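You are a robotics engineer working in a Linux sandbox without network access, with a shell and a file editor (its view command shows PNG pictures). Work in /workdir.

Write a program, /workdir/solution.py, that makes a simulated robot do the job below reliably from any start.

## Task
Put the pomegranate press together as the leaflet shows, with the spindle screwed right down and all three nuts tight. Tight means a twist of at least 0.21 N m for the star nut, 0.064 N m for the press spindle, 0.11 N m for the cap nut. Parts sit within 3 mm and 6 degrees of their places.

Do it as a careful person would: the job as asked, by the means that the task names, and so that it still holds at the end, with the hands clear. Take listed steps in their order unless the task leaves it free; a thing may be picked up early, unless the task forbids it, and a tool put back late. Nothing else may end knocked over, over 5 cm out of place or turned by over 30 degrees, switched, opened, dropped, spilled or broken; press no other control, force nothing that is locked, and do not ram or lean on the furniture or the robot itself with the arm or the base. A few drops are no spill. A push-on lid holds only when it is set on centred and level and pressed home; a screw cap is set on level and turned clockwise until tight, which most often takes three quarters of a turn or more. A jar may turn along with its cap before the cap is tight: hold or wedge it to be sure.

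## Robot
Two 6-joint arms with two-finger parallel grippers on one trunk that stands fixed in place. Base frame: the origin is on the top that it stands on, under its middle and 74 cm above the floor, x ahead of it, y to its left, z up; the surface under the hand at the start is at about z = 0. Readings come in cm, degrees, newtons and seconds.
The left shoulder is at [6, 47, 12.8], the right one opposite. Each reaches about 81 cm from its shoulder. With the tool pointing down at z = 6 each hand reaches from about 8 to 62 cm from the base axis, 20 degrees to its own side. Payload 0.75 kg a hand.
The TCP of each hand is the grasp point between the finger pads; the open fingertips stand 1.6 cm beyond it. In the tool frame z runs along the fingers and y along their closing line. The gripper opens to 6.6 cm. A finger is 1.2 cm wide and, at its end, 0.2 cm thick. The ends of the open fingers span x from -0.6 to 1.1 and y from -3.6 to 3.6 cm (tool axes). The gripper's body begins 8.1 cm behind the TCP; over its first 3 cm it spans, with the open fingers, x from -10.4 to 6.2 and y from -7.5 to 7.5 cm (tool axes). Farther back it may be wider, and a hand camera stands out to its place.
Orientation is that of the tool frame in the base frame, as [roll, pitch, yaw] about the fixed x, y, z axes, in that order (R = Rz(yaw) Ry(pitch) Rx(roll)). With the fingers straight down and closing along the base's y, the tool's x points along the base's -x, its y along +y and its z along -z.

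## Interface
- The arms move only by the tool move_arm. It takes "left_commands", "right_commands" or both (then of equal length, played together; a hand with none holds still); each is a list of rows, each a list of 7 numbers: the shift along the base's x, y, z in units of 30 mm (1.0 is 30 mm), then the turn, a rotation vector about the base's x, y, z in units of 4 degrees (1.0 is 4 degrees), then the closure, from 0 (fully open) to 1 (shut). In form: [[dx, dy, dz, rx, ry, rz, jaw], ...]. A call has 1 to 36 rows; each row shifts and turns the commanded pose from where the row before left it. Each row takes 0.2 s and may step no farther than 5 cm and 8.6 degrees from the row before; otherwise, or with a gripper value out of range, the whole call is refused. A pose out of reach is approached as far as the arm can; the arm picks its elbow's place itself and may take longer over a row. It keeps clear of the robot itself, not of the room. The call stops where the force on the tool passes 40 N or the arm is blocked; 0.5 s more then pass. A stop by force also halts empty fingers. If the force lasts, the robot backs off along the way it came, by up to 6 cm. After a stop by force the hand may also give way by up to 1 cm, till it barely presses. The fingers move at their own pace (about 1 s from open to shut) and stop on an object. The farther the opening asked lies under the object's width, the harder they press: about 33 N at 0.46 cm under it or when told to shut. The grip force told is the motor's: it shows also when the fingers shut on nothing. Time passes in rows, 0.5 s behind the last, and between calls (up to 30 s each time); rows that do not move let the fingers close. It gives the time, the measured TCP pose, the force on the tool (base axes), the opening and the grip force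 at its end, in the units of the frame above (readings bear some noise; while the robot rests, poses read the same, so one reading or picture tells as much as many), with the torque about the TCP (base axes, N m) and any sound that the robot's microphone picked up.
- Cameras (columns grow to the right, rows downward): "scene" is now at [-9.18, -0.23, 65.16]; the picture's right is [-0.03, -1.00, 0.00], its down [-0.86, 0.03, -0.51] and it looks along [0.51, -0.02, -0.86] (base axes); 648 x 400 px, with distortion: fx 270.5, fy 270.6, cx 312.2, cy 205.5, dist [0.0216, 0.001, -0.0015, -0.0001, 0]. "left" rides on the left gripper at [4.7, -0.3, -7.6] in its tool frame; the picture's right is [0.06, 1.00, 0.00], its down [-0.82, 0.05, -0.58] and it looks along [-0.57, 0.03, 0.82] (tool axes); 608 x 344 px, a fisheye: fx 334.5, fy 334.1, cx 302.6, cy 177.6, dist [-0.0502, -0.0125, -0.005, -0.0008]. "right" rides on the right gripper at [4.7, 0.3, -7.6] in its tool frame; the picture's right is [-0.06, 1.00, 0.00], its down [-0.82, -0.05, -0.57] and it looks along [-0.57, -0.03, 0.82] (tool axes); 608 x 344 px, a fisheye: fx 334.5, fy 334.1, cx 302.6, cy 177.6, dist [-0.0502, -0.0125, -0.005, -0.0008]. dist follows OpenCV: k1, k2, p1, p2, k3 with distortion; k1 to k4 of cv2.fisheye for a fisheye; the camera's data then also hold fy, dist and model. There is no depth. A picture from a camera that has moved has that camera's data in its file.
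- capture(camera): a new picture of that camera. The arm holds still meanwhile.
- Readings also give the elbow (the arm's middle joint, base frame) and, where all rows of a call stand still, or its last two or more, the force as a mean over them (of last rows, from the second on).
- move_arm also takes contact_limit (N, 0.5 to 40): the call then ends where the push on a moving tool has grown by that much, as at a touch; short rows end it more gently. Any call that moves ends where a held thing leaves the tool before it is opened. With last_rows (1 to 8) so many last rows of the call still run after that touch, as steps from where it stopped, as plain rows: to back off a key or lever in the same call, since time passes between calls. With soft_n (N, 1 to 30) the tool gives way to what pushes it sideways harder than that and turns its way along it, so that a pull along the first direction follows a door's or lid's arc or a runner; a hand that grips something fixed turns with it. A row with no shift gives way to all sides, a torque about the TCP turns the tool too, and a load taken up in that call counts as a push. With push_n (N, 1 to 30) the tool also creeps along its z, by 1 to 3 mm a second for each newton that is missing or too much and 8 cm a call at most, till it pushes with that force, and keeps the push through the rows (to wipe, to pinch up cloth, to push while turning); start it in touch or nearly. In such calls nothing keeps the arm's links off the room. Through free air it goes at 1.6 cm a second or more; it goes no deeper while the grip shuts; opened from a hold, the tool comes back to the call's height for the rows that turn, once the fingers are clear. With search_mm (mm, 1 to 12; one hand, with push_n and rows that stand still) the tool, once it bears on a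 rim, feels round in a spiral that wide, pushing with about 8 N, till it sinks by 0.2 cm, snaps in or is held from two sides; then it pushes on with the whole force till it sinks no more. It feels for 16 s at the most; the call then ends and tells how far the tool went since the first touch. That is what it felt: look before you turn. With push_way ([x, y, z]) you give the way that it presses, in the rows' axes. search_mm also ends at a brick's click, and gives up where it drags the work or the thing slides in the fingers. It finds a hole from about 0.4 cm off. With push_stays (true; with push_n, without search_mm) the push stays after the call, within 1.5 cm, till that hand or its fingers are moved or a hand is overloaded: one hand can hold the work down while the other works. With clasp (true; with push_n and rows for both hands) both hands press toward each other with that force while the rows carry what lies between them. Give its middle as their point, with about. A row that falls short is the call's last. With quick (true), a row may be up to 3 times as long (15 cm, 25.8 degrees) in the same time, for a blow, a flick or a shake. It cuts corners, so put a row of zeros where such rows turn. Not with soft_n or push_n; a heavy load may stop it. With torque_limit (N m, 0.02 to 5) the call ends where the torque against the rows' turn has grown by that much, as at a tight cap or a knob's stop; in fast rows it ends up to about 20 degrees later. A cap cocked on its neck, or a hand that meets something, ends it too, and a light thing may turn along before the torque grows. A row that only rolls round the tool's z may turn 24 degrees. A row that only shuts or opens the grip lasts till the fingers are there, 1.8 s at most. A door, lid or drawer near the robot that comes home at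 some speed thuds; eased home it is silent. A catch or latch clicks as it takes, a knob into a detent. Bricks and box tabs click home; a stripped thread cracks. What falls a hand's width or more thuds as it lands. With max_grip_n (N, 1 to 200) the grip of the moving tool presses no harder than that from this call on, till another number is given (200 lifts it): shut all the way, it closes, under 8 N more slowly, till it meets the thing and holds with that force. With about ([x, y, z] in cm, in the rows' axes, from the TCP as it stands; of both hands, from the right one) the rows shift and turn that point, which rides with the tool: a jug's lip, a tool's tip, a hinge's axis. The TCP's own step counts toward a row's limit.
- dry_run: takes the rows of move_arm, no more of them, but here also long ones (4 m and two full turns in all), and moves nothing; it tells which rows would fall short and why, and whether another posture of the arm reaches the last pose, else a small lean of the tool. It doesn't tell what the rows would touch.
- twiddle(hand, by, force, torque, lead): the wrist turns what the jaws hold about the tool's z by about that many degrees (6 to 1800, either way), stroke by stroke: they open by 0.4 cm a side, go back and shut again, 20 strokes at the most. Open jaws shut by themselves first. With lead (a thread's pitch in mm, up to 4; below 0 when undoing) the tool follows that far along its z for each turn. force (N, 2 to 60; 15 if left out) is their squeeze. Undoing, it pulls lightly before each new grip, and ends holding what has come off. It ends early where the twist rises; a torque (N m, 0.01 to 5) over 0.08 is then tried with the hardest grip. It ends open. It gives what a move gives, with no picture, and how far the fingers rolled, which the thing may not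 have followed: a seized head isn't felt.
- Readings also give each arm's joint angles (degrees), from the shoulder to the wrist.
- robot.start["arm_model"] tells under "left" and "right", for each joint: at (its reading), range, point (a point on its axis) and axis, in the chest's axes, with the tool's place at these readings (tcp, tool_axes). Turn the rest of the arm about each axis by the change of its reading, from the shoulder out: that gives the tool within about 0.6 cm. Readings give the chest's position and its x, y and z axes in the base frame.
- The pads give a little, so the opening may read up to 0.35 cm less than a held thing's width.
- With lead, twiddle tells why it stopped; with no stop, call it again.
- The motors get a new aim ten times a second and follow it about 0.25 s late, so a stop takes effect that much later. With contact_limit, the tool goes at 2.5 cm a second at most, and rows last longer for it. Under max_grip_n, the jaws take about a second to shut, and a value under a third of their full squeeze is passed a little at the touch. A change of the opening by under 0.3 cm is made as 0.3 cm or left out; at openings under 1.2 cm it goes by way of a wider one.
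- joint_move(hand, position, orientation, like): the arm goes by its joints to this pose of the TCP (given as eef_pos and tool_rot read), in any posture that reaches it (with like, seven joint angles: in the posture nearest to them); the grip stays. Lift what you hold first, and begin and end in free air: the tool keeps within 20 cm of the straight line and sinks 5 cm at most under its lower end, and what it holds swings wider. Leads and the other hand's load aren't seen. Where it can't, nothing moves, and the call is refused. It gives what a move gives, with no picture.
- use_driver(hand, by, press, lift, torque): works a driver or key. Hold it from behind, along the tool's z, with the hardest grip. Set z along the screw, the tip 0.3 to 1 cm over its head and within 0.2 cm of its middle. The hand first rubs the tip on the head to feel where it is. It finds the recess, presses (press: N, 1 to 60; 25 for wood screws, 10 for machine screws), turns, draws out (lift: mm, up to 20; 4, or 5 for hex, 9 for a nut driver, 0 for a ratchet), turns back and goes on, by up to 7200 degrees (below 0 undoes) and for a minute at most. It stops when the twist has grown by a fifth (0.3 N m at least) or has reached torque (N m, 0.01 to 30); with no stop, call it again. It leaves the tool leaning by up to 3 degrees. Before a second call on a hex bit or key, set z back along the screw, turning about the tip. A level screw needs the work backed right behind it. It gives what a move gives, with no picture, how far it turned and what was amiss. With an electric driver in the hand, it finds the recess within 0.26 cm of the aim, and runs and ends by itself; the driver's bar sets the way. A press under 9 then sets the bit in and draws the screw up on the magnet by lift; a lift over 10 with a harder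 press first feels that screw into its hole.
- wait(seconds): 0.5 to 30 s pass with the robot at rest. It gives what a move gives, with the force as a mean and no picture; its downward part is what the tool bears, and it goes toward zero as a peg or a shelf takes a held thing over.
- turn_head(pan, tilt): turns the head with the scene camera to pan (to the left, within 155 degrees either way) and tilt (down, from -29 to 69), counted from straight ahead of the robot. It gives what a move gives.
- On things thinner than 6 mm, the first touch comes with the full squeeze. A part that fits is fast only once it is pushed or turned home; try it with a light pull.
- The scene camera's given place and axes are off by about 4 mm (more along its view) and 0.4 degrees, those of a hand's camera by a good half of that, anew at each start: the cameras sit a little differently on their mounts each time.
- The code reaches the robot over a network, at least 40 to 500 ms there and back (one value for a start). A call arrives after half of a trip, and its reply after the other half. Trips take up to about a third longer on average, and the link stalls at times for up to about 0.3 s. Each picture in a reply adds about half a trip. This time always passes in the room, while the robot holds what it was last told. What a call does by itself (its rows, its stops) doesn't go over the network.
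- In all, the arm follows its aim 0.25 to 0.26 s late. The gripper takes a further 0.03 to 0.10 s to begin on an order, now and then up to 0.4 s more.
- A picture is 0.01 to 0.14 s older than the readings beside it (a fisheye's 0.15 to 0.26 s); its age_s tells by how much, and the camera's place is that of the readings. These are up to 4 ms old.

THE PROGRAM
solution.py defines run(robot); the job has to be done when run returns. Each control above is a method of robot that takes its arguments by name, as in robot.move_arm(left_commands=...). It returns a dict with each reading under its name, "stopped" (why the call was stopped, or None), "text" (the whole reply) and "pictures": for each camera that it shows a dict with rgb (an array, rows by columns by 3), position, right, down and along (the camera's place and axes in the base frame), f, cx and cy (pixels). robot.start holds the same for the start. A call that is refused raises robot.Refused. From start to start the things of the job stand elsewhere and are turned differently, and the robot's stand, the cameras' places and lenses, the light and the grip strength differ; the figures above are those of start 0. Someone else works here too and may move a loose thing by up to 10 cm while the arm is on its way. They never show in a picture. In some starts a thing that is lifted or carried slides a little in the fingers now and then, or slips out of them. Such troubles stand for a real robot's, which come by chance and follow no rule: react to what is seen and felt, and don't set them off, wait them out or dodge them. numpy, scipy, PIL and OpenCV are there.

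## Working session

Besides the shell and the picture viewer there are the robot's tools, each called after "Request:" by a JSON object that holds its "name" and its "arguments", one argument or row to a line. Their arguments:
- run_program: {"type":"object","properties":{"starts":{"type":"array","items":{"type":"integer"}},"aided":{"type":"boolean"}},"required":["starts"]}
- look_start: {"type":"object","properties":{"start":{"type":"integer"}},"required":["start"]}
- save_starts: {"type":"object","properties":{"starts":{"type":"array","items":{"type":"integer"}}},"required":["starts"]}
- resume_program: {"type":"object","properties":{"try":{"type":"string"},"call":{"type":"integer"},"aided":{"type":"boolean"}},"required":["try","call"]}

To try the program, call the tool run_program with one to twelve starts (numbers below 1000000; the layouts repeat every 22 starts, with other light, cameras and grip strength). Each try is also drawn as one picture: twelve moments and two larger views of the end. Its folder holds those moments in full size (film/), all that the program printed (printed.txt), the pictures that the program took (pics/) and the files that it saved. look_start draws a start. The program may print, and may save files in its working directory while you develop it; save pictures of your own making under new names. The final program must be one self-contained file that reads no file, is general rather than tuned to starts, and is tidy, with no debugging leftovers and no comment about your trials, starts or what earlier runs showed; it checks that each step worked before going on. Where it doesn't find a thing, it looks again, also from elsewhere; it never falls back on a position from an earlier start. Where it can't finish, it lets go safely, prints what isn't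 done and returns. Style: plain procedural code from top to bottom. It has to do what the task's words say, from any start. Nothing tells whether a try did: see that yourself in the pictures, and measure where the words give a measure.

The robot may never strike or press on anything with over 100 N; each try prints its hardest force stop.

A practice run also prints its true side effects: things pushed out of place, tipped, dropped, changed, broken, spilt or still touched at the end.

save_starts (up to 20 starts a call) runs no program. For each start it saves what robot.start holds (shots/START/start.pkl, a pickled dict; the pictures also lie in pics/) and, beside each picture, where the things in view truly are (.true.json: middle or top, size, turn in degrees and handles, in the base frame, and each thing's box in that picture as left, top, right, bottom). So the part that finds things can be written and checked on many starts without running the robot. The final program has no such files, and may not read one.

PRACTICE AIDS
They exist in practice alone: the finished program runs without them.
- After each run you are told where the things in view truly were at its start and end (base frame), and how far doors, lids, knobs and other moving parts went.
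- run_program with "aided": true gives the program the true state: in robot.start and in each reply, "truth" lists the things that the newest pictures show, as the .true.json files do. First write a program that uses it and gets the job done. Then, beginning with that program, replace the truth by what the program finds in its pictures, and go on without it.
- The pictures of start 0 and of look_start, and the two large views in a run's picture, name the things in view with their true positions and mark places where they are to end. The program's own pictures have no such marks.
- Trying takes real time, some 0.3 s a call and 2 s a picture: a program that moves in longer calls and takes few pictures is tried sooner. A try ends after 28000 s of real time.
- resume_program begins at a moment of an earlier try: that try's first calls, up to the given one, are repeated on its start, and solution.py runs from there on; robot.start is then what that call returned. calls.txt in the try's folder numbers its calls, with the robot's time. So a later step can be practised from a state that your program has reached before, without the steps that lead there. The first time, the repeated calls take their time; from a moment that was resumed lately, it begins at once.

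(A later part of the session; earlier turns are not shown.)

```bash
cd /workdir; cat src/i_find.py
```

```text
from h_look import *
from scipy.ndimage import binary_fill_holes, maximum_filter
# ---------------------------------------------------------------- finding things on the table

CELL = 0.3
TABLE = np.stack(np.meshgrid(np.arange(-4, 74, CELL), np.arange(-75, 52, CELL), [0.0], indexing="ij"), -1)[:, :, 0]


def look(colour, level, turns=(0,), rest=np.eye(4), least=0.19, sure=0.19, perch=0.0):
    """colour: (low, high) of brightness, redness and yellowness against the table's; level: the height of the outline;
    rest: how it lies; least: the score that counts as a find; sure: the match that bears it out from close by;
    perch: the height of things that it may lie on."""
    return Record(low=np.array(colour[0]), high=np.array(colour[1]), level=level, turns=turns, rest=rest, least=least,
                  sure=sure, perch=perch)


RED = (-1.6, 0.3, -0.5), (0.3, 1.4, -0.1)
STEEL = (-1.2, -0.25, -0.35), (0.7, -0.08, -0.12)
PALE = (-0.5, -0.25, -0.35), (0.7, -0.06, -0.08)
SHINY = (-1.2, -0.25, -0.4), (1.0, -0.05, -0.08)
WHITE = (0.12, -0.25, -0.35), (0.9, -0.08, -0.12)
DARK = (-1.8, -0.25, -0.4), (-0.45, -0.04, -0.08)
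BROWN = (-1.3, 0.06, -0.08), (-0.45, 0.25, 0.15)
SHADED = (-1.1, -0.08, -0.12), (-0.4, 0.05, 0.1)
GOLD = (-1.2, -0.05, 0.22), (0.7, 0.4, 2.0)
WOOD = (-0.5, -0.04, -0.06), (0.4, 0.05, 0.12)
ALL_ROUND = range(0, 360, 15)
LYING_SPINDLE = pose((0, 0, 1.3)) @ nod(90) @ pose((0, 0, -5))
LOOKS = {
    "base": look(RED, 1.3, ALL_ROUND),
    "leaflet": look(PALE, 0, (-4, 4), least=0.1),
    "rack": look(BROWN, 0.8, ALL_ROUND),
    "bar": look(RED, 1.3, range(0, 180, 10), sure=0.28),
    "pan": look(STEEL, 0.8, ALL_ROUND),
    "grip": look(RED, 1.0),
    "basket": look(SHADED, 5.5),
    "disc": look(WHITE, 1.0, sure=0.28),
    "plunger": look(DARK, 0.45),
    "catcher": look(STEEL, 2.0, sure=0.23),
    "cup": look(PALE, 4.0, sure=0.23),
    "star": look(DARK, 1.2, sure=0.23),
    "cap": look(GOLD, 0.9, sure=0.23),
    "spindle": look(SHINY, 1.3, rest=LYING_SPINDLE, least=0.12),
    "washer": look(GOLD, 0.2, sure=0.23, perch=1.5),
    "tube": look(SHINY, 0.8, range(0, 180, 15), pose((0, 0, 0.8)) @ nod(90) @ pose((0, 0, -4.55))),
}
LARGE = ("base", "leaflet", "rack", "bar", "pan")
LOW = 2.0
TIPS_TO = {"cup": 90, "catcher": 56, "basket": 90, "plunger": 110, "star": 42, "cap": 90}
ANY_TURN = {"star": (-20, 0, 20), "grip": range(-40, 41, 10), "spindle": (-30, 0, 30)}


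def tints(view):
    """Brightness, redness and yellowness of each pixel, as logarithms and against those of the wooden table."""
    if not hasattr(view, "tints"):
        r, g, b = np.moveaxis(np.log(view.light) / GAMMA, -1, 0)
        raw = np.stack([g, r - g, g - b], -1)
        pixels = pixels_of(view, TABLE[::3, ::3])
        some = sample(raw, pixels[in_picture(view.lens, pixels)])
        wood = some[np.all(np.abs(some - (4.9, 0.23, 0.35)) < (0.7, 0.11, 0.14), axis=1)]
        wood = wood[wood[:, 0] > np.median(wood[:, 0]) - 0.25] if len(wood) else np.array([(4.9, 0.23, 0.35)])
        view.tints = (raw - np.median(wood, 0)).astype(np.float32)
        for _ in range(2):
            bare = likeness(view, *WOOD)[::4, ::4, None]
            drift = blurred(view.tints[::4, ::4] * bare, 6) / (blurred(bare, 6)[..., None] + 0.05)
            view.tints -= cv2.resize(drift, tuple(view.lens.size))
    return view.tints


def likeness(view, low, high):
    """From 0 to 1, how well each pixel lies within these tints."""
    beyond = np.maximum(np.maximum(low - tints(view), tints(view) - high), 0) / (0.12, 0.04, 0.05)
    return np.exp(-0.5 * (beyond ** 2).sum(-1)).astype(np.float32)


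def shows(view, pixels):
    return in_picture(view.lens, pixels, 0) & (True if view.mask is None else sample(view.mask, pixels) < 0.5)


def from_above(view, image, level):
    """An image of this view as seen from above at one height."""
    pixels = pixels_of(view, TABLE + UP * level)
    return sample(image, pixels) * shows(view, pixels)


def on_floor(view, pixels):
    """The points of the table's plane that these pixels show."""
    camera = world(view.camera)
    rays = pixel_rays(view.lens, pixels) @ camera[:3, :3].T
    return (camera[:3, 3] + rays * camera[2, 3] / np.maximum(-rays[:, 2:], 0.01)).reshape(pixels.shape[:-1] + (3,))


def table_edge(view):
    """Where the wooden table ends on the right."""
    wood = from_above(view, likeness(view, *WOOD), 0)[(TABLE[:, 0, 0] > 26) & (TABLE[:, 0, 0] < 66)]
    return float(TABLE[0, np.argmax(wood.mean(0) > 0.4), 1])


def wall_foot(view, edge):
    """How far ahead the table and the counter beside it meet the wall."""
    ground = lattice((65, 80), (edge - 14, edge + 20), (0, 0), 0.25).reshape(-1, 61, 3)
    strip = blurred(sample(tints(view), pixels_of(view, ground)), 2)
    change = np.abs(np.gradient(strip[..., 1:], axis=1)).sum(-1)
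    return float(ground[0, np.argmax(np.minimum(change, 0.025).mean(0)), 0])


def middle_of(shape, T):
    corners = apply(T, shape.corners)
    return (corners.max(0) + corners.min(0)) / 2


def outline_filter(shape, T):
    """Weights that reward a colour within the shape's outline from above and punish it just outside."""
    half = int(norm(apply(T, shape.corners)[:, :2]).max() / CELL) + 6
    x, y = np.mgrid[-half:half + 1, -half:half + 1] * CELL
    eye, back = UP * 900, inv(T)
    rays = (np.stack([x, y, 0 * x], -1).reshape(-1, 3) - eye) @ T[:3, :3]
    inside = binary_fill_holes(first_hit(shape, apply(back, eye), rays).reshape(x.shape) < 9)
    around = maximum_filter(inside, 9) & ~maximum_filter(inside, 3)
    return (inside / inside.sum() - 0.8 * around / around.sum()).astype(np.float32)


def coloured_places(job, view, kind, hidden):
    """Poses at which the view has a patch with the colour and the outline of this kind of thing, the best first."""
    spec = LOOKS[kind]
    like, open_ = likeness(view, spec.low, spec.high), 1 - hidden.astype(np.float32)
    guessed = blurred(like * open_, 2) / (blurred(open_, 2) + 0.05)
    image = from_above(view, np.where(hidden, guessed, like), spec.level)
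    weights = outline_filter(SHAPES[kind], spec.rest)
    centre, size = ((len(weights) - 1) / 2,) * 2, weights.shape
    scores = np.array([cv2.filter2D(image, -1, cv2.warpAffine(weights, cv2.getRotationMatrix2D(centre, turn, 1), size),
                                    borderType=cv2.BORDER_CONSTANT) for turn in spec.turns])
    on_table = (TABLE[..., 1] > job.edge - 1) & (TABLE[..., 0] < job.wall - 3)
    peaks = np.argwhere((scores == maximum_filter(scores, (3, 11, 11), mode="wrap")) & (scores > 0.15) & on_table)
    peaks = sorted(map(tuple, peaks), key=lambda peak: -scores[peak])[:40]
    return [flat(*TABLE[i, j], spec.turns[k]) @ spec.rest for k, i, j in peaks]


def match_on_table(view, thing, T, solids, radius, turns=(0,)):
    """Slides and turns a thing from the pose T till it fits the view. Gives the match and the pose."""
    turn = 0 if thing.kind in ROUND and tilt_of(T) < 20 else 10
    leeway = (0.4, 3, 3) if thing.fallen else (0.1, 0.3, 0.3)
    spot = frame(pose(middle_of(thing.shape, T)), (radius, radius, *leeway, turn))
    body = frame(inv(spot.T) @ T, parent=spot, shape=thing.shape)
    body.name = thing.name  #DBG
    return search(view, spot, [body], solids, radius, turns), world(body)


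def resting(shape, T, xy, height=0.0):
    """The shape turned like T, with its middle over xy and its lowest point at this height."""
    return shifted(T, np.r_[xy - middle_of(shape, T)[:2], height - apply(T, shape.corners)[:, 2].min()])


def is_level(thing, T):
    return min(tilt_of(T), tilt_of(T @ inv(LOOKS[thing.kind].rest))) < 4


def fallen_poses(view, thing, T, solids, radius):
    """Matches and poses for a fallen part, the best first. It may lie on something, lean on it or have tipped."""
    shape, spec, xy = thing.shape, LOOKS[thing.kind], middle_of(thing.shape, T)[:2]
    turns, below = ANY_TURN.get(thing.kind, spec.turns), heights_round(T, shape, solids)
    found = [match_on_table(view, thing, resting(shape, spec.rest, xy, height), solids, radius, turns)
             for height in {0.0, max(below[below < LOW])}]
    level = spin(yaw_of(best_of(found)[1] @ inv(spec.rest))) @ spec.rest
    poses = [(spin(way) @ nod(tilt) @ spin(-way) @ level, ANY_TURN.get(thing.kind, (0,)))
             for way in range(0, 360, 60) for tilt in (10, 22) if below.any()]
    poses += [(nod(TIPS_TO[thing.kind]), ALL_ROUND)] if thing.kind in TIPS_TO else []
    found += [match_on_table(view, thing, resting(shape, T, xy), solids, radius, turns) for T, turns in poses]
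    found.append(match_on_table(view, thing, T, solids, radius))
    return sorted([(match * (1 if is_level(thing, T) else 0.85), T) for match, T in found], key=lambda fit: -fit[0])


def silhouette(view, solids, pixels):
    """How far off the solids are met behind these pixels; inf where none is."""
    camera = world(view.camera)
    rays, depth = pixel_rays(view.lens, pixels) @ camera[:3, :3].T, np.full(len(pixels), np.inf)
    for solid in solids:
        back = inv(world(solid))
        depth = np.minimum(depth, first_hit(solid.shape, apply(back, camera[:3, 3]), rays @ back[:3, :3].T))
    return depth


def hidden_by(view, solids):
    """The pixels that show these solids."""
    pixels = np.stack(np.meshgrid(*(np.arange(0.5, size, 2) for size in view.lens.size)), -1)
    met = silhouette(view, solids, pixels.reshape(-1, 2)).reshape(pixels.shape[:2]) < np.inf
    return np.kron(met, np.ones((2, 2), bool))


def robot_solids():
    return [frame(pose((x, y, 0)), shape=turned([(r + 1, 0), (r + 1, min(top, 20)), (0, min(top, 20))], []))
            for x, y, r, top in ROBOT_POSTS]


def colour_match(view, kind, T, solids, edge):
    """From 0 to 1, how well a thing at T has its own colour within its outline and bare table around it.

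    A standing tube mirrors its surroundings and has no colour of its own."""
    if kind == "tube" and tilt_of(T) < 20:
        return 0.9
    corners = pixels_of(view, apply(T, SHAPES[kind].corners))
    low, high = corners.min(0), corners.max(0)
    step = max(0.7, np.sqrt(np.prod(high - low)) / 40)
    grid = np.stack(np.meshgrid(*(np.arange(a - 7 * step, b + 7 * step, step) for a, b in zip(low, high))), -1)
    own, others = (silhouette(view, bodies, grid.reshape(-1, 2)).reshape(grid.shape[:2])
                   for bodies in ([frame(T, shape=SHAPES[kind])], solids))
    inside, shown = binary_fill_holes(own < np.inf), shows(view, grid)
    around = maximum_filter(inside, 13) & ~maximum_filter(inside, 5) & shown & (others == np.inf)
    around &= on_floor(view, grid)[..., 1] > edge + 1
    seen = inside & shown & (others >= own)
    coloured = sample(likeness(view, LOOKS[kind].low, LOOKS[kind].high), grid)[seen].sum()
    coloured /= max(seen.sum(), 0.5 * inside.sum(), 1)
    bare = (sample(likeness(view, *WOOD), grid)[around].sum() + 8) / (around.sum() + 10)
    return float(coloured * bare)


def is_loose(thing):
    return thing.parent is None


def height_under(T, shape, others):
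    """The height of the other things at the middle of a shape at T."""
    x, y, _ = middle_of(shape, T)
    posts = [post for other in others for post in posts_of(other)]
    return max([top for px, py, radius, top in posts if np.hypot(x - px, y - py) < radius] + [0])


def heights_round(T, shape, others):
    """The heights of the table and of the other things within a shape's span round its place."""
    middle = middle_of(shape, T)
    span = norm(apply(T, shape.corners)[:, :2] - middle[:2]).max() + 1
    posts = np.array([(*middle[:2], 0, 0)] + [post for other in others for post in posts_of(other)])
    return posts[norm(posts[:, :2] - middle[:2]) - posts[:, 2] < span, 3]


def round_axis(radius, heights, angles=(0,)):
    """Places along an axis, across it and toward the eye."""
    return [(z, radius * np.sin(angle), radius * np.cos(angle)) for z in heights for angle in angles]


FLUTES = round_axis(1.3, np.linspace(-0.75, 0.7, 4), np.linspace(-0.75, 0.75, 6))
BESIDE_FLUTES = (round_axis(1.3, (-1.35, 1.35), (-0.75, -0.55, 0.55, 0.75))
                 + round_axis(1.75, (-0.6, 0.5), (-1.57, 1.57)))
SHAFT = round_axis(0.5, np.linspace(-4.65, -1.25, 9), (-0.4, 0.4))
BESIDE_SHAFT = round_axis(0.95, np.linspace(-4.5, -1.7, 4), (-1.57, 1.57)) + round_axis(0, (-5.5, -5.7, -5.9))
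HEAD, BEYOND_HEAD = round_axis(0.25, (1.4, 1.9, 2.5, 2.9)), round_axis(0.3, (3.7, 4.1, 4.5))


def grain(view):
    """Each pixel's squared slopes in brightness (xx, xy, yy), and how much it looks like bright steel."""
    if not hasattr(view, "grain"):
        gx, gy = (cv2.Sobel(np.log(view.rgb.mean(-1) + 20), -1, dx, 1 - dx) / 8 for dx in (1, 0))
        view.grain = np.dstack([blurred(np.dstack([gx * gx, gx * gy, gy * gy]), 1.3), likeness(view, *SHINY)])
    return view.grain


def spindle_scores(view, places):
    """How well the view shows a lying spindle with its collar at each x, y, z and heading.

    It mirrors the table, so its outline is faint; but its collar is fluted, and its thread ribbed and grey."""
    axis = np.c_[np.cos(np.radians(places[:, 3])), np.sin(np.radians(places[:, 3])), np.zeros(len(places))]
    across = unit(np.cross(axis, world(view.camera)[:3, 3] - places[:, :3]))

    def shown(probes, fluted=False):
        points = places[:, None, :3] + np.array(probes) @ np.stack([axis, across, np.cross(across, axis)], 1)
        pixels = pixels_of(view, points)
        dx, dy = np.moveaxis(unit(pixels_of(view, points + 0.05 * axis[:, None]) - pixels), -1, 0)
        xx, xy, yy, grey = np.moveaxis(sample(grain(view), pixels), -1, 0)
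        along = np.maximum(xx * dx ** 2 + 2 * xy * dx * dy + yy * dy ** 2, 0)
        along, athwart = np.sqrt(along), np.sqrt(np.maximum(xx + yy - along, 0))
        stripes = np.maximum(athwart - along if fluted else along - athwart / 2, 0) ** 2
        stripes, seen = stripes / (stripes + 0.0009), shows(view, pixels)
        likeliness = stripes if fluted else 0.6 * stripes + 0.4 * grey
        return (likeliness * seen).sum(1) / np.maximum(seen.sum(1), 0.7 * len(probes))

    collar = shown(FLUTES, True) - 0.8 * shown(BESIDE_FLUTES, True)
    ends = shown(SHAFT) - 0.8 * shown(BESIDE_SHAFT) + 0.4 * (shown(HEAD) - shown(BEYOND_HEAD))
    return np.sqrt(np.maximum(collar, 0) * np.maximum(ends, 0))


def spot_spindle(job, view, spots):
    """The best score and pose for a spindle that lies with its collar near one of these spots, maybe on the rack."""
    rack = job.things["rack"]
    places = np.c_[spots, np.zeros(len(spots))][:, None] + np.outer(ALL_ROUND, (0, 0, 0, 1))
    near = np.array(list(itertools.product((-1, 0, 1), (-1, 0, 1), (0,), range(-32, 33, 16))))
    for step, keep in ((0.25, 12), (0.12, 4), (0.06, 1), (0, 1)):
        places = places.reshape(-1, 4)
        on_rack = np.all(np.abs(apply(inv(rack.T), places[:, :3])[:, :2] + (0.5, 0)) < (12.4, 3.4), axis=1) & rack.seen
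        places[:, 2] = 1.3 + BOARD * on_rack
        batches = np.array_split(places, len(places) // 8000 + 1)
        scores = np.concatenate([spindle_scores(view, batch) for batch in batches])
        places = places[np.argsort(-scores)[:keep], None] + near * step
    x, y, z, heading = places[0, 0]
    return float(scores.max()), flat(x, y, z - 1.3, heading) @ LYING_SPINDLE


def lying_spindle(job, view, thing, solids):
    """Looks for the lying spindle wherever the table right under the camera is in plain view."""
    spots, eye = TABLE[::2, ::2].reshape(-1, 3), world(view.camera)[:3, 3]
    keep = (spots[:, 1] > job.edge) & (norm(spots - eye) < min(38, 1.35 * eye[2]))
    for x, y, radius, *_ in ROBOT_POSTS + [(*place[:2], 1.5) for place in thing.not_at]:
        keep &= norm(spots[:, :2] - (x, y)) > radius + 1
    pixels = pixels_of(view, spots[keep, None] + np.c_[circle(1.6, 6), np.full(6, 1.7)])
    plain = shows(view, pixels) & (sample(hidden_by(view, solids + robot_solids()).astype(np.float32), pixels) < 0.5)
    return spot_spindle(job, view, spots[keep][plain.all(1)]) if plain.all(1).any() else (0.0, thing.T)


def sightings(job, view, thing, solids, hidden):
    """Where the view may show the thing, as (score, pose), the likeliest first."""
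    spec, rack, found, poses = LOOKS[thing.kind], job.things["rack"], [], []
    if thing.fallen:
        hidden = hidden_by(view, [other for other in solids if other is not rack and other is not thing.holder])
    if thing.kind == "spindle":
        score, T = lying_spindle(job, view, thing, [other for other in solids if other is not rack])
        found += [(score / 3, T)] * (score > 0.42)
    else:
        poses = [(T, height_under(T, thing.shape, solids)) for T in coloured_places(job, view, thing.kind, hidden)]
        poses = [raised(T, height) for T, height in poses if height <= (LOW if thing.fallen else spec.perch)][:7]
    racked = [rack.T @ pose(place) for place in RACK_PLACES.get(thing.kind, []) if rack.seen]
    poses += [T for T in racked if not height_under(T, thing.shape, [other for other in solids if other is not rack])]
    turns = (-5, 5) if len(spec.turns) > 1 else ANY_TURN.get(thing.kind, (0,))
    for rank, T in enumerate(poses):
        if thing.fallen and rank < 3:
            match, T = fallen_poses(view, thing, T, solids, 1.5)[0]
        else:
            match, T = match_on_table(view, thing, T, solids, 9 if thing.kind == "leaflet" else 1.2, turns)
        if not any(norm((middle_of(thing.shape, T) - place)[:2]) < 1.2 for place in thing.not_at):
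            home = rack if thing.kind in RACK_PLACES else job.things["base"]
            far = norm(T[:3, 3] - home.T[:3, 3]) / 65 * (home.seen and thing.kind not in LARGE)
            found.append((match * colour_match(view, thing.kind, T, solids, job.edge) / (1 + 2 * far ** 4), T))
    return sorted(found, key=lambda sighting: -sighting[0])


def stock_rack(job):
    """Puts the tubes and washers that have not left the rack on their places there."""
    rack = job.things["rack"]
    for kind in ("tube", "washer"):
        for number, place in enumerate(RACK_PLACES[kind], 1):
            thing = job.things[f"{kind} {number}"]
            if thing.racked:
                thing.T, thing.seen = rack.T @ pose(place), rack.seen


def note_place(thing, T):
    """Takes over where a thing is seen, unless it still lies where it was measured from close by."""
    if not (thing.seen and thing.measured and norm((T - thing.T)[:2, 3]) < 2.5):
        thing.T, thing.seen, thing.measured = T, True, False


def assign(job, view, things):
    """Gives each of these things the sighting that suits all of them best, if there is one."""
    solids = [other for other in job.things.values() if other.seen and not any(other is thing for thing in things)]
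    hidden = hidden_by(view, solids)
    places, options = [], {}
    for row, thing in enumerate(things):
        spec = LOOKS[thing.kind]
        for score, T in sightings(job, view, thing, solids, hidden)[::-1]:
            ray = unit(np.r_[middle_of(thing.shape, T)[:2], spec.level] - world(view.camera)[:3, 3])
            column = next((k for k, place in enumerate(places) if norm(place - ray) < 0.028), len(places))
            places[column:column + 1] = [ray]
            if score > spec.least:
                options[row, column] = score * (1.5 if thing.seen and norm((T - thing.T)[:2, 3]) < 2 else 1), T
    job.scores = {things[r].name: round(s, 2) for (r, c), (s, _) in sorted(options.items(), key=lambda o: o[1][0])}  #DBG
    worth = np.zeros((len(things), len(places) + len(things)))
    for key, (score, _) in options.items():
        worth[key] = score
    for key in zip(*linear_sum_assignment(-worth)):
        if key in options:
            note_place(things[key[0]], options[key][1])


def map_clutter(job, view):
    """Posts over all that is neither bare table nor a known thing, as high as the head's view allows it to be."""
    known = [thing for thing in job.things.values() if thing.seen] + robot_solids()
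    strange = (likeness(view, *WOOD) < 0.1) & ~maximum_filter(binary_fill_holes(hidden_by(view, known)), 9)
    strange = cv2.morphologyEx(strange.astype(np.float32), cv2.MORPH_OPEN, np.ones((3, 3)))
    ground = lattice((0, 70), (job.edge + 3, 58), (0, 0), 1.5)
    filled = np.array([sample(strange, pixels_of(view, ground + UP * z)) > 0.4 for z in range(27)])
    heights = np.cumprod(filled, axis=0).sum(0)
    job.clutter = [(x, y, 1.1, top if top > 24 else min(top + 1, 9)) for (x, y, _), top in zip(ground, heights) if top]
    job.clutter += [(x, job.edge - 17, 6, 14) for x in range(14, 75, 6)]


def head_view(job, pan=0):
    command(job, "turn_head", pan=pan, tilt=56)
    picture = job.robot.capture(camera="scene")["pictures"]["scene"]
    return make_view(picture, frame(shifted(camera_pose(picture), job.head_shift)))


def follow_base(job, view, radius, turns):
    """Finds the base, with the parts on it, near its last place. Gives the match."""
    base = job.things["base"]
    base.prior, base.sigma = base.T, np.array([radius, radius, 0.1, 0.3, 0.3, 10])
    match = search(view, base, with_parts(job, base), [], radius, turns)
    base.T, base.sigma = flat(*base.T[:2, 3], 0, yaw_of(base.T)), np.zeros(6)
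    return match


def survey(job, view):
    """Finds what is on the table in a picture of the head's camera."""
    solids, job.edge = [], table_edge(view)
    job.wall = wall_foot(view, job.edge) - 1
    for kind in LARGE:
        thing = job.things[kind]
        if kind == "base" and thing.seen:
            follow_base(job, view, 11, range(-24, 25, 6))
        elif is_loose(thing) and not (kind == "leaflet" and thing.seen):
            for score, T in sightings(job, view, thing, solids, hidden_by(view, solids))[:1]:
                if score > LOOKS[kind].least:
                    note_place(thing, T)
        if is_loose(thing) and thing.seen:
            solids += with_parts(job, thing)
    stock_rack(job)
    assign(job, view, [thing for thing in job.things.values()
                       if is_loose(thing) and not thing.racked and thing.kind not in LARGE + ("spindle",)])
    map_clutter(job, view)


def lose_sight(thing):
    thing.not_at.append(middle_of(thing.shape, thing.T))
    thing.seen, thing.racked = False, thing.racked and len(thing.not_at) < 2
    return Trouble(f"the {thing.name} is not where it was seen")


def is_lying_spindle(thing):
    return thing.kind == "spindle" and thing.seen and tilt_of(thing.T) > 45


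def measure_spindle(job, arm, thing):
    """Looks straight down on the lying spindle, and on the rack if that is near. Faint finds count if they agree."""
    rack, middle = job.things["rack"], middle_of(thing.shape, thing.T)
    finds = [(0.5, thing.T)] * thing.measured
    for distance in (16, 20, 14):
        bring_camera(job, arm, middle, distance, tool_pose(middle, bearing(middle - SHOULDER[arm.side]), -30))
        view = hand_view(job, arm)
        if rack.seen and norm(middle - rack.T[:3, 3]) < 14:
            match, T = match_on_table(view, rack, rack.T, [], 1.5, (-2, 2))
            print('  rack', round(match, 2), as_six(inv(rack.T) @ T))  #DBG
            rack.T = flat(*T[:2, 3], 0, yaw_of(T)) if match > 0.3 else rack.T
            stock_rack(job)
        score, T = spot_spindle(job, view, middle + lattice((-4, 4), (-4, 4), (0, 0), 0.5))
        print('  spindle', round(score, 2), middle_of(thing.shape, T), round(bearing(T[:3, 2])))  #DBG
        support = [other for other, U in finds if norm(as_six(inv(T) @ U) / np.repeat((0.7, 12), 3)) < 1]
        if score > 0.53 or score + max(support, default=0) > 0.79:
            thing.T, thing.measured = T, True
            return
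        finds.append((score, T))
    raise lose_sight(thing)


def looking_arm(job, point):
    """The arm for a look at this point, with its fingers and the other arm out of the way."""
    arm, other = (job.arms[side] for side in ("left", "right")[::1 if point[1] > 12 else -1])
    park(job, other)
    set_gap(job, arm, FULL_GAP)
    return arm


def sweep(job, things, count):
    """Looks for things with the hands' cameras, first round the places where they are likeliest."""
    spots = [*lattice((6, 60), (job.edge + 8, 8), (0, 0), 14), *lattice((20, 60), (20, 34), (0, 0), 14)]
    spots += [thing.T[:3, 3] * (1, 1, 0) for thing in things if not thing.seen and thing.T[0, 3] < job.wall]
    for _ in range(count):
        lost = [thing for thing in things if not thing.seen]
        if not lost or not spots:
            break
        likeliest = lost[0].T[:3, 3] if lost[0].T[0, 3] < job.wall else job.things["rack"].T[:3, 3] + (3, 8, 0)
        spot = spots.pop(int(np.argmin(norm(np.array(spots) - likeliest))))
        try:
            arm = looking_arm(job, spot)
            bring_camera(job, arm, spot, 27, tool_pose(spot, bearing(spot - SHOULDER[arm.side]), -15))
            assign(job, hand_view(job, arm), lost)
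            print('  sweep', [thing.name for thing in lost], job.scores)  #DBG
            for thing in filter(is_lying_spindle, lost):
                measure_spindle(job, arm, thing)
        except Trouble:
            continue
```

```bash
cd /workdir; cat src/j_take.py src/h_look.py; cat ghost.py both.sh
```

```text
from i_find import *
# ---------------------------------------------------------------- how each part is held and where it goes


def part(width, pinch, grips, seats, entry, turn=15, force=200, opening=2.0, leans=(0, 10, 20, 30, 40, -10, -20),
         lift=1.5, slack=0.0):
    """width: across the fingers; pinch: the point between the pads that does the gripping; grips: (x, y, z, azimuth) on
    the part; seats: its places on the base; entry: the height at which it meets its guide; turn: its symmetry;
    slack: how far over its seat it is let go."""
    return Record(width=width, pinch=np.array(pinch, float), grips=grips, seats=seats, entry=entry, turn=turn,
                  force=force, opening=min(width + opening, FULL_GAP), leans=leans, lift=lift, slack=slack)


def on_rods(z):
    return [(x, 0, z) for x in RODS]


BESIDE_EARS = [(*xy, 1.2, bearing(xy) + side) for xy in circle(4.56, 12)[[1, 5, 7, 11]] for side in (-90, 90)]
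SLANTS = (45, 55, 35, 65, 25, -45, -55, -35, -65)
PARTS = {
    "cup": part(4.72, (0.3, 0, 0.5), [(0, 0, 2.9, 0)], [(*CUP_RING, 1.4)], 1.7, force=12),
    "catcher": part(5.42, (0.3, 0, 0.7), [(0, 0, 1.9, 0)], [(*CUP_RING, 3.65)], 5.4, force=12),
    "pan": part(0.24, (0.4, 0, 1.05), BESIDE_EARS, [(0, 0, 6.2)], ROD_TOP, turn=360, leans=(0, 10, -10, 20)),
    "disc": part(5.44, (0.4, 0, 1.25), [(0, 0, 0.65, 0)], [(0, 0, 6.62)], 7.5, force=20, leans=(0, 8, -8)),
    "basket": part(0.23, (0.3, 0, 0.5), [(0, 2.95, 4.6, 0), (0, -2.95, 4.6, 0)], [(0, 0, 6.62)], 7.85),
    "plunger": part(1.6, (0.3, 0, 0.5), [(0, 0, 5.0, 0)], [(0, 0, 7.82)], 12.15, force=20),
    "tube": part(1.6, (0.3, 0, 0.5), [(0, 0, 5.2, 0), (0, 0, 7.5, 0)], on_rods(6.62), ROD_TOP, lift=3.5),
    "bar": part(3.18, (0.3, 0, 0.7), [(x, 0, 1.3, 0) for x in (0, -3, 3)], [(0, 0, 15.72)], ROD_TOP, turn=180),
    "washer": part(1.6, (0.45, 0, 1.3), [(0, 0, 0.1, 0)], on_rods(17.5), ROD_TOP, opening=1.2, slack=0.6),
    "star": part(3.0, (0.2, 0, 0.9), [(0, 0, 1.15, 90)], on_rods(17.7), ROD_TOP, turn=60, force=20, opening=1.6,
                 leans=(0, 10, -10, 20), slack=0.9),
    "spindle": part(2.6, (0.3, 0, 0.9), [(0, 0, 5.0, 0)], [(0, 0, 13.8)], 17.5, opening=1.4, leans=SLANTS, lift=3.5,
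                    slack=1.5),
    "grip": part(5.6, (0.3, 0, 1.25), [(0, 0, 0.65, 0)], [(0, 0, 19.8)], 22.0, turn=30, force=20, leans=(0, 8, -8)),
    "cap": part(2.2, (0.3, 0, 1.15), [(0, 0, 0.85, 0)], [(0, 0, 21.0)], 22.0, leans=(0, 10, -10), slack=0.65),
    "loose washer": part(1.6, (0.45, 0, 1.3), [(0, 0, 0.55, 0)], on_rods(17.5), ROD_TOP, opening=1.2, leans=(0,),
                         slack=0.6),
    "lying tube": part(1.6, (0.3, 0, 1.15), [(0, 0, 5.2, 0)], on_rods(6.62), ROD_TOP, leans=SLANTS, lift=2.5),
}
BY_THE_SHAFT = part(1.13, (0.4, 0, 1.15), [(0, 0, z, 0) for z in (2.6, 1.9, 1.2)], [], 0, opening=1.0, lift=2.5)


def set_goal(thing):
    """Chooses how the part is to be held and where it goes, by how it stands now."""
    thing.lying = tilt_of(world(thing)) > 45 or thing.kind == "spindle"
    state = "lying " if thing.lying else "" if thing.racked else "loose "
    thing.spec = PARTS.get(state + thing.kind, PARTS[thing.kind])
    thing.seat = thing.spec.seats[thing.number]
    thing.depth = thing.spec.entry - thing.seat[2]
    thing.hover = thing.depth + (2.8 if is_keyed(thing) else 1.8)


# ---------------------------------------------------------------- taking parts up


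def grasp_pose(spec, grip, lean):
    """The tool's pose in the part's axes."""
    return tool_pose(grip[:3], grip[3], lean) @ pose(-spec.pinch)


def ease(arm, room, poses, floor=0.0):
    """How comfortable a set of tool poses is: below zero if one of them is blocked or out of reach."""
    if poses[0][2, 2] > -0.3 or apply(poses[0], room.hand[:, :3])[:, 2].min() < floor + 0.22:
        return -9.0
    angles = [motor_angles(arm, T) for T in poses]
    if not all(within_limits(q, 1.5) for q in angles):
        return -9.0
    slack = min(np.minimum(q - JOINT_LOW, JOINT_HIGH - q).min() for q in angles)
    gap = min(clearance(room, T) for T in poses)
    return gap + 0.1 if gap < 0.3 else min(gap, 1.5) + min(slack, 15) / 15 + 0.5 - max(abs(q[3]) for q in angles) / 180


def room_for(job, arm, thing, spec):
    """The surroundings of the open hand at a part. The fingers may reach into the pan once that is on the base.

    At a part that is hemmed in, they may come closer to its low neighbours."""
    pan = job.things["pan"]
    room = surroundings(job, arm, [thing] + [pan] * pan.done, spec.opening, load=False)
    room.posts[room.posts[:, 3] < 4, 2] -= thing.hemmed_in
    return room


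def pick_choices(job, arm, thing, spec, grasp, place):
    """The tool's poses that take the part from this place with this grasp. Those that have failed count less."""
    room, floor = room_for(job, arm, thing, spec), min(apply(place, thing.shape.corners)[:, 2].min(), 0)
    choices = []
    for turn in range(0, 360, spec.turn):
        T = place @ spin(turn) @ grasp
        failures = sum(norm(as_six(inv(T) @ failed) / (3, 3, 3, 25, 25, 40)) < 1 for failed in thing.failed)
        choices.append((ease(arm, room, [T, raised(T, 3), raised(T, 6)], floor) * 0.5 ** failures, T))
    return choices


def seat_choices(job, arm, thing, grasp):
    """The tool's poses that have the part on its seat with this grasp."""
    room = room_for(job, arm, thing, thing.spec)
    heights = np.linspace(1, thing.hover, 4)
    turns = range(0, 360, thing.spec.turn if is_keyed(thing) else 15)
    poses = [thing.holder.T @ pose(thing.seat) @ spin(turn) @ grasp for turn in turns]
    return [(ease(arm, room, [raised(T, h) for h in heights]), T) for T in poses]


def choose_grasp(job, arm, thing, place):
    """The tool's pose that takes the part from this place so that it can be put on its seat."""
    spec, choices = thing.spec, []
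    for rank, lean in enumerate(spec.leans):
        for order, grip in enumerate(spec.grips):
            grasp = grasp_pose(spec, grip, lean)
            score, T = best_of(pick_choices(job, arm, thing, spec, grasp, place))
            if score > 0:
                score = min(score, best_of(seat_choices(job, arm, thing, grasp))[0])
                choices.append((score * 0.9 ** rank * 0.99 ** order, T))
        if best_of(choices)[0] > 3 * 0.9 ** (rank + 1):
            break
    return best_of(choices)


def neighbours(job, thing):
    centre = world(thing)[:3, 3]
    return [other for other in job.things.values() if other is not thing and other.seen
            and norm(world(other)[:3, 3] - centre) < 25]


def examine(job, thing):
    """Finds out from two sides how a part that has fallen lies."""
    middle, others, views, found = middle_of(thing.shape, thing.T), neighbours(job, thing), [], []
    arm, rest = looking_arm(job, middle), LOOKS[thing.kind].rest
    for side in (-45, 45):
        bring_camera(job, arm, middle, 18, tool_pose(middle, bearing(middle - SHOULDER[arm.side]) + side))
        views.append(hand_view(job, arm))
    park(job, job.arms["left"])
    for view, second in (views, views[::-1]):
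        for match, T in fallen_poses(view, thing, thing.T, others, 2.8)[:4]:
            found.append((np.sqrt(match * match_on_table(second, thing, T, others, 0.8)[0]), T))
    match, T = best_of(found)
    print('  examined', round(match, 2), middle_of(thing.shape, T), round(tilt_of(T)), [(round(m, 2), round(tilt_of(U))) for m, U in found])  #DBG
    if match < 0.8 * LOOKS[thing.kind].sure:
        raise lose_sight(thing)
    standing = T @ inv(rest)
    thing.fallen, thing.measured = tilt_of(standing) > 4 or standing[2, 3] > 0.5, True
    thing.T = T if thing.fallen else flat(*standing[:2, 3], 0, yaw_of(standing)) @ rest


def check_perch(view, washer, others, radius, match):
    """A washer that has slid off its rib fits the picture clearly better on the rack's board or on the table."""
    fits = [match_on_table(view, washer, raised(washer.T, height - washer.T[2, 3]), others, radius)
            for height in (0, BOARD) if height < washer.T[2, 3] - 0.4]
    lower_match, T = best_of(fits)
    if lower_match > 1.2 * max(match, LOOKS["washer"].sure):
        washer.T, washer.measured, washer.racked = T, True, False
        raise Trouble(f"the {washer.name} lies lower than expected")


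def measure_loose(job, arm, thing, radius, turns=(0,)):
    """Fits a loose part to a new picture; it counts as lost if it isn't there."""
    view, others = hand_view(job, arm), neighbours(job, thing)
    match, T = match_on_table(view, thing, thing.T, others, radius, turns)
    if thing.kind == "washer" and radius > 1:
        check_perch(view, thing, others, radius, match)
    colour = colour_match(view, thing.kind, T, others, job.edge)
    print('  look', round(match, 2), round(colour, 2), (T - thing.T)[:3, 3], round(wrap(yaw_of(T) - yaw_of(thing.T))))  #DBG
    if match < (LOOKS[thing.kind].sure if radius > 1 else 0.12) or match * colour < 0.03:
        raise lose_sight(thing)
    thing.T, thing.measured = T, True


def look_closely(job, arm, thing, T):
    """Measures the part from a pose like the one that is to take it."""
    set_gap(job, arm, FULL_GAP)
    if is_lying_spindle(thing):
        return measure_spindle(job, arm, thing)
    size = np.ptp(apply(thing.T, thing.shape.corners), axis=0).max()
    looking_down = T @ nod(max(0, 125 - tilt_of(T @ arm.mount)))
    bring_camera(job, arm, middle_of(thing.shape, thing.T), 13 + 0.5 * size, looking_down)
    if tilt_of(thing.T) > 20:
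        turns = (-10, -5, 0, 5, 10, 173, 180, 187)
    else:
        turns = (0,) if thing.kind in ROUND else ANY_TURN.get(thing.kind, (-10, -5, 0, 5, 10))
    measure_loose(job, arm, thing, 2.8, turns)


def no_hold(thing):
    thing.hemmed_in = min(thing.hemmed_in + 0.25, 1.0)
    return Trouble(f"there is no room to take the {thing.name}")


def take(job, arm, thing, spec, T):
    """Looks at the part, grips it with the tool at about this pose, and lifts it."""
    grasp = inv(thing.T) @ T
    look_closely(job, arm, thing, T)
    score, T = best_of([(score - 0.02 * norm(rotvec(other @ inv(T))), other)
                        for score, other in pick_choices(job, arm, thing, spec, grasp, thing.T) if score > -0.1])
    if T is None:
        raise no_hold(thing)
    thing.failed.append(T)
    grasp, before = inv(thing.T) @ T, thing.T
    set_gap(job, arm, spec.opening)
    top = apply(thing.T, thing.shape.corners)[:, 2].max()
    above = raised(T, max(top + 2.6 - T[2, 3], 2))
    approach(job, arm, above)
    settle(job, arm, above, tolerance=0.2)
    measure_loose(job, arm, thing, 0.8)
    T = raised(thing.T @ grasp, (before - thing.T)[2, 3] / 2)
    slide(job, arm, T, 0.5)
    settle(job, arm, T, spec.pinch, 0.12)
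    measure_loose(job, arm, thing, 0.4)
    print('  at grasp', (inv(hand_pose(arm)) @ thing.T - inv(grasp))[:3, 3], miss(arm, T))  #DBG
    if norm(miss(arm, T, spec.pinch)[:3]) > 0.6:
        raise Trouble(f"the hand does not get to the {thing.name}")
    if spec is PARTS["loose washer"]:
        slide(job, arm, raised(T, -0.55), 0.15, free=False)
    lift = thing.spec.entry + 1 - thing.T[2, 3] if is_over_seat(thing) and thing.T[2, 3] > 1 else spec.lift
    pinch(job, arm, thing, spec, grasp)
    thing.failed.pop()
    thing.not_at.clear()
    rise(job, arm, max(lift, spec.lift))


def close_on(job, arm, thing, spec, force):
    """Shuts the fingers, and makes sure that they have the part between them."""
    set_gap(job, arm, 0, force)
    if not max(spec.width - (0.6 if thing.kind == "star" else 0.37), 0.1) < arm.gap < spec.width + 0.35:
        set_gap(job, arm, spec.opening)
        raise Trouble(f"the fingers did not close on the {thing.name}")


def pinch(job, arm, thing, spec, grasp):
    """Takes hold of the part, which draws it into the middle between the fingers."""
    held = inv(hand_pose(arm)) @ world(thing)
    held[1, 3] -= apply(held @ grasp, spec.pinch)[1]
    close_on(job, arm, thing, spec, spec.force)
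    print('  gap', arm.gap, job.reply[arm.side + '_finger_force'])  #DBG
    hold = frame(pose(spec.pinch) @ nod(bearing(held[[2, 0], 2])), parent=arm.hand)
    thing.T, thing.parent = inv(hold.T) @ held, hold
    thing.racked = thing.measured = thing.fallen = False
    thing.hemmed_in = 0.0
    arm.load, arm.load_gap, thing.held_match = thing, arm.gap, 1.0
from g_move import *
from scipy.optimize import least_squares
# ---------------------------------------------------------------- measuring with the hand cameras

FINGER_OUTLINE = np.array([(-3.3, 0.88, -7.2), (-0.1, 0, 1.66), (0.9, 0, 1.7), (0.85, 0.25, 1.62), (1.76, 2.15, -2.85),
                           (2.54, 2.0, -4.29), (2.54, 2.6, -4.29), (3.2, 3.0, -5.6), (2.0, 5.0, -8.1), (0, 3, -9.5)])
FINGER_EDGES = [((1.0, -0.009, 1.699), (-0.133, -0.02, 1.686), 6), ((-0.133, -0.02, 1.686), (-2.572, 0.661, -5), 24),
                ((0.881, 0.323, 1.5), (1.682, 2.027, -2.5), 20), ((2.559, 1.6, -4.332), (2.559, 2.2, -4.332), 4)]


def finger_shape(sign):
    shape = new_shape()
    for a, b, count in FINGER_EDGES:
        add_line(shape, np.multiply(a, (1, sign, 1)), np.multiply(b, (1, sign, 1)), count)
    return shape


def finger_mask(lens, mount, gap):
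    mask = np.zeros(lens.size[::-1], np.uint8)
    outline = np.linspace(FINGER_OUTLINE, np.roll(FINGER_OUTLINE, -1, 0), 8, endpoint=False, axis=1).reshape(-1, 3)
    for sign in (-1, 1):
        pixels = project(lens, apply(inv(mount), (outline + (0, gap / 2, 0)) * (1, sign, 1)))
        cv2.fillPoly(mask, [np.round(pixels * 8).astype(np.int32)], 1, shift=3)
    return cv2.dilate(mask, np.ones((5, 5), np.uint8)).astype(np.float32)


def hand_view(job, arm):
    picture = job.robot.capture(camera=arm.side)["pictures"][arm.side]
    view = make_view(picture, frame(hand_pose(arm) @ arm.mount))
    view.mask = finger_mask(view.lens, arm.mount, arm.gap)
    return view


def looking_at(arm, point, distance, azimuth, lean=0.0, bank=0.0):
    """The tool pose that shows the point between the fingers."""
    T = tool_pose((0, 0, 0), azimuth, lean) @ pose(R=rot((bank, 0, 0)))
    return shifted(T, point - apply(T @ arm.mount, (0, 0, distance)))


def bring_camera(job, arm, point, distance, like):
    """Travels to a free pose, turned much like the given one, from which the hand's camera shows the point."""
    room, across = surroundings(job, arm), unit(np.cross(point - SHOULDER[arm.side], UP))
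    changes = itertools.product((0, -30, 30, -70, 70, -120, 120, 180), (0, 12, -12, 25, -25, 40), (0, 3, 7, 12))
    for turn, lean, farther in sorted(changes, key=lambda change: np.abs(change) @ (0.1, 0.25, 0.7)):
        T = pose(R=rot(across * lean)) @ spin(turn) @ like
        T = shifted(T, point - apply(T @ arm.mount, (0, -1.5, distance + farther)))
        looks_down = tilt_of(T @ arm.mount) > 115
        if looks_down and within_limits(motor_angles(arm, T), 2) and clearance(room, T, 2) > 2 and plan(arm, room, T):
            return travel(job, arm, T)
    raise Trouble("the camera can't be brought over a place")


def calibrate_mount(job, arm):
    """Finds where the camera really sits from the edges of the fingers at several openings."""
    camera = frame(arm.mount, (0.2, 0.2, 0.3, 0.17, 0.17, 0.17))
    sights = []
    for gap in (3.0, 4.8, FULL_GAP):
        set_gap(job, arm, gap)
        relax(job, arm)
        view = make_view(job.robot.capture(camera=arm.side)["pictures"][arm.side], camera)
        fingers = [frame(pose((0, sign * arm.gap / 2, 0)), shape=finger_shape(sign)) for sign in (-1, 1)]
        sights.append((view, fingers, []))
    fit(sights, (25, 14, 8, 4, 2))
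    arm.mount = camera.T


def shift_scores(view, edges, reach):
    """For each shift of the edges in the picture, how well they then lie on edges that run the same way."""
    if not hasattr(view, "slopes"):
        clear = 1 if view.mask is None else 1 - view.mask[..., None]
        soft = 10 * view.light ** (0.5 / GAMMA)
        view.slopes = [cv2.Sobel(soft, -1, dx, 1 - dx) / 8 * clear for dx in (1, 0)]
    gx, gy = (cv2.copyMakeBorder(g, *[reach] * 4, cv2.BORDER_CONSTANT) for g in view.slopes)
    some = slice(None, None, len(edges.pixels) // 130 + 1)
    scores = []
    for (x, y), (a, b) in zip(np.round(edges.pixels[some]).astype(int), edges.normals[some]):
        X, Y = (g[y:y + 2 * reach + 1, x:x + 2 * reach + 1] for g in (gx, gy))
        strength = np.maximum(norm(X * a + Y * b) - norm(X * b - Y * a), 0)
        scores.append(strength / (strength + 6))
    return blurred(np.mean(scores, 0), 1.2)


def search(view, body, bodies, solids, radius, turns=(0,)):
    """Moves the frame that carries the bodies to where their edges match best, and refines it. Gives the match."""
    start, camera = body.T, world(view.camera)
    guesses = []
    for turn in turns:
        body.T = start @ spin(turn)
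        found = [visible_edges(view, other, bodies + solids) for other in bodies]
        edges = Record(pixels=np.vstack([e.pixels for e in found]), normals=np.vstack([e.normals for e in found]))
        if len(edges.pixels) < 10:
            continue
        middle = np.vstack([apply(world(e.body), e.points) for e in found]).mean(0)
        reach = int(min(radius * view.lens.f[0] / norm(middle - camera[:3, 3]), 60)) + 2
        scores = shift_scores(view, edges, reach)
        rows, columns = np.nonzero(scores == cv2.dilate(scores, np.ones((5, 5))))
        for k in np.argsort(-scores[rows, columns])[:3]:
            pixel = pixels_of(view, middle) + (columns[k] - reach, rows[k] - reach)
            ray, sight = camera[:3, :3] @ pixel_rays(view.lens, pixel)[0], middle - camera[:3, 3]
            shift = ray * (sight[2] / ray[2] if unit(sight)[2] < -0.5 else norm(sight)) - sight
            above = np.eye(4) if body.parent is None else world(body.parent)
            guesses.append((scores[rows[k], columns[k]], inv(above) @ shifted(world(body), shift)))
    guesses.sort(key=lambda guess: -guess[0])
    best = 0.0, start, None
    for score, T in guesses[:4]:
        if score > 0.7 * guesses[0][0]:
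            body.T = T
            fit([(view, bodies, solids)], (6, 3, 2))
            best = max(best, (agreement(view, bodies, solids), body.T, body.covariance), key=lambda found: found[0])
    _, body.T, body.covariance = best
    return best[0]


def best_of(choices):
    return max(choices, key=lambda choice: choice[0], default=(-9, None))


def solve_errors(arm, mark, first, sightings):
    """Finds joint offsets and gains, and a place of the mark, that explain the sightings. Gives their misfits."""

    def misfits(x):
        arm.errors, mark.T = x[:12], first @ flat(x[12], x[13], 0, x[14])
        return np.array([weight @ as_six(inv(true_pose(arm, q) @ seen) @ mark.T) for q, seen, weight in sightings])

    spread = np.r_[2.5, 0.7, 0.7, 2.5, 2.5, 4, np.full(6, 0.8), 0.8, 0.8, 3]
    x = least_squares(lambda x: np.r_[misfits(x).ravel(), x / spread], np.zeros(15), loss="soft_l1", f_scale=1.5).x
    return norm(misfits(x))


def calibrate_arm(job, arm, mark, count):
    """Looks at a thing from well spread postures to learn how the tool's true pose differs from the read one."""
    set_gap(job, arm, FULL_GAP)
    room = surroundings(job, arm)
    large = mark.kind == "base"
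    centre = apply(mark.T, (0, -2, 4) if large else (0, 0, 1))
    toward = bearing(centre - SHOULDER[arm.side])
    looks = itertools.product((26, 32) if large else (21, 26), range(-120, 121, 30), (-10, 10, 30, 45), (-12, 12))
    poses = [looking_at(arm, centre, distance, toward + azimuth, lean, bank) for distance, azimuth, lean, bank in looks]
    poses = [(motor_angles(arm, T), T) for T in poses]
    poses = [(q, T) for q, T in poses if within_limits(q, 4) and abs(q[3]) < 50 and clearance(room, T, 3) > 4]
    sightings, visited, first = [], [arm.q], mark.T
    for _ in range(2 * count):
        if not poses or len(sightings) >= count:
            break
        spread = [min(norm((q - v) * (2, 2, 1, 2, 1, 0.5)) for v in visited) for q, _ in poses]
        q, T = poses.pop(int(np.argmax(spread)))
        try:
            travel(job, arm, T)
        except Trouble:
            continue
        visited.append(q)
        view = hand_view(job, arm)
        mark.T = flat(*mark.T[:2, 3], 0, yaw_of(mark.T))
        seen = frame(mark.T, (2, 2, 1, 3, 3, 6), shape=mark.shape)
        carried = [frame(thing.T, parent=seen, shape=thing.shape) for thing in with_parts(job, mark)[1:]]
        early = len(sightings) < 2
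        if search(view, seen, [seen] + carried, [], 4.5 if early else 2, range(-12, 13, 4) if early else (-2, 2)) > 0.3:
            doubt = 2 * seen.covariance + np.diag(np.square([0.1, 0.1, 0.1, 0.25, 0.25, 0.35]))
            sightings.append((arm.q, inv(arm.hand.T) @ seen.T, np.linalg.cholesky(np.linalg.inv(doubt)).T))
            misfits = solve_errors(arm, mark, first, sightings)
    if len(sightings) < 3 or np.median(misfits) > 5:
        raise Trouble(f"the {mark.kind} was not seen well enough to calibrate the {arm.side} arm")
    arm.calibrated = True
    print('  calibrated', arm.side, misfits, arm.errors)  #DBG
import sys,time,io,contextlib,traceback
exec(open('rp.py').read())
import t4
def upd(arm): arm.hand.T=hand_pose(arm)
ROWS=[0]
def follow(job,arm,path,free=True,**o): arm.q=np.array(path[-1]); upd(arm); ROWS[0]+=len(path)+8; return True
def set_gap(job,arm,gap,force=200): arm.jaw=1-gap/6.6; arm.gap=gap if gap else 3.0; ROWS[0]+=10
def relax(job,arm): ROWS[0]+=5
def regain_aim(job,arm): pass
def roll(job,arm,d,**o): arm.q[5]+=d; upd(arm); return 'torque_limit' not in o
def hand_view(job,arm): ROWS[0]+=10
def look_past_load(*a): pass
def measure_held(*a,**k): return .5
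def measure_base(*a): return .5
def close_on(job,arm,thing,spec,force): arm.jaw=1; arm.gap=spec.width; ROWS[0]+=10
def follow_base(*a): return .5
def measure_spindle(job,arm,thing): thing.measured=True
def is_threaded(*a): return True
def measure_loose(*a): ROWS[0]+=10
def measure_seated(job,arm,thing,*a): return .5,flat(*thing.seat,yaw_of(thing.T))
def calibrate_mount(*a): pass
def calibrate_arm(job,arm,*a): arm.calibrated=True
def tighten(*a): return 1
def plunger_offset(*a): return np.zeros(3)
SP=pickle.load(open('v/spindles.pkl','rb'))
for k in (12,16): SP[k]=SP[k]@pose((0,0,4.1))@pose(R=rot((180,0,0)))@pose((0,0,-4.1))
def look_round(job): [park(job,a) for a in job.arms.values()]
def truly(*a): return ''
def debug_truth(*a): pass
def mark(*a): pass
for k in eval(sys.argv[1]) if __name__=='__main__' else []:
    job=thaw(open(f'v/job{k}.pkl','rb').read()); T=t4.truth_all(k); sh=(T['base']-job.things['base'].T)[:3,3]*(1,1,0); job.reply={h+n:[0,0,0] for h in ('left','right') for n in('_force','_ft_torque','_finger_force')}; job.reply['stopped']=None
    for n,th in job.things.items():
        if n=='spindle':
            th.T=shifted(SP[k],-sh); th.seen=True
        if not th.seen:
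            c=[X for m,X in T.items() if m.split()[0]==th.kind]; o=job.things['star 1'].T
            th.T=shifted(flat(*max(c,key=lambda X:norm((X-o)[:3,3]))[:2,3]),-sh); th.seen=True
    map_clutter(job,t4.views(k)[0]); job.wall=wall_foot(t4.views(k)[0],job.edge)-1
    job.arms['right'].calibrated=True; out=[]; ROWS[0]=0; t0=time.time()
    for a in job.arms.values(): a.aim_known=True
    for n in STEPS:
        th=job.cur=job.things[n]; f=io.StringIO(); err=''
        with contextlib.redirect_stdout(f):
            st=frozen(job)
            try: fit_part(job,th)
            except Trouble as e:
                open(f'v/g{k}_{n}.pkl','wb').write(st); open(f'v/g{k}_{n}_end.pkl','wb').write(frozen(job))
                err=f'!!{e} [{traceback.extract_tb(e.__traceback__)[-2].name}]'; th.T=flat(*th.spec.seats[th.number]); th.parent=job.things['base']; th.done=True
                for a in job.arms.values(): a.load=None; a.q=motor_angles(a,tool_pose((27,54*np.sign(SHOULDER[a.side][1]),27),0)); upd(a)
        L=f.getvalue().split('\n'); g=[l.split()[1] for l in L if l.startswith('  grasp')]; h=[l.split()[1][0]+l.split()[2]+l.split()[3][:4] for l in L if l.startswith('  handover')]
        if h or err or min(map(float,g+['9']))<1: out.append(f"{n} {' '.join(g+h)} {err}")
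        if 'dragged' in f.getvalue(): out.append('DRAG '+n+' '+str([l.split(']')[0][9:] for l in L if 'dragged' in l])+str(round(base_strain(job.things['base'].T),1)))
    print(k,round(time.time()-t0),ROWS[0]//5,out,flush=True)
(OMP_NUM_THREADS=1 python $1 'range(0,11)' $2 > v/a.txt 2>&1 & OMP_NUM_THREADS=1 python $1 'range(11,22)' $2 > v/b.txt 2>&1; wait); cat v/a.txt v/b.txt
```

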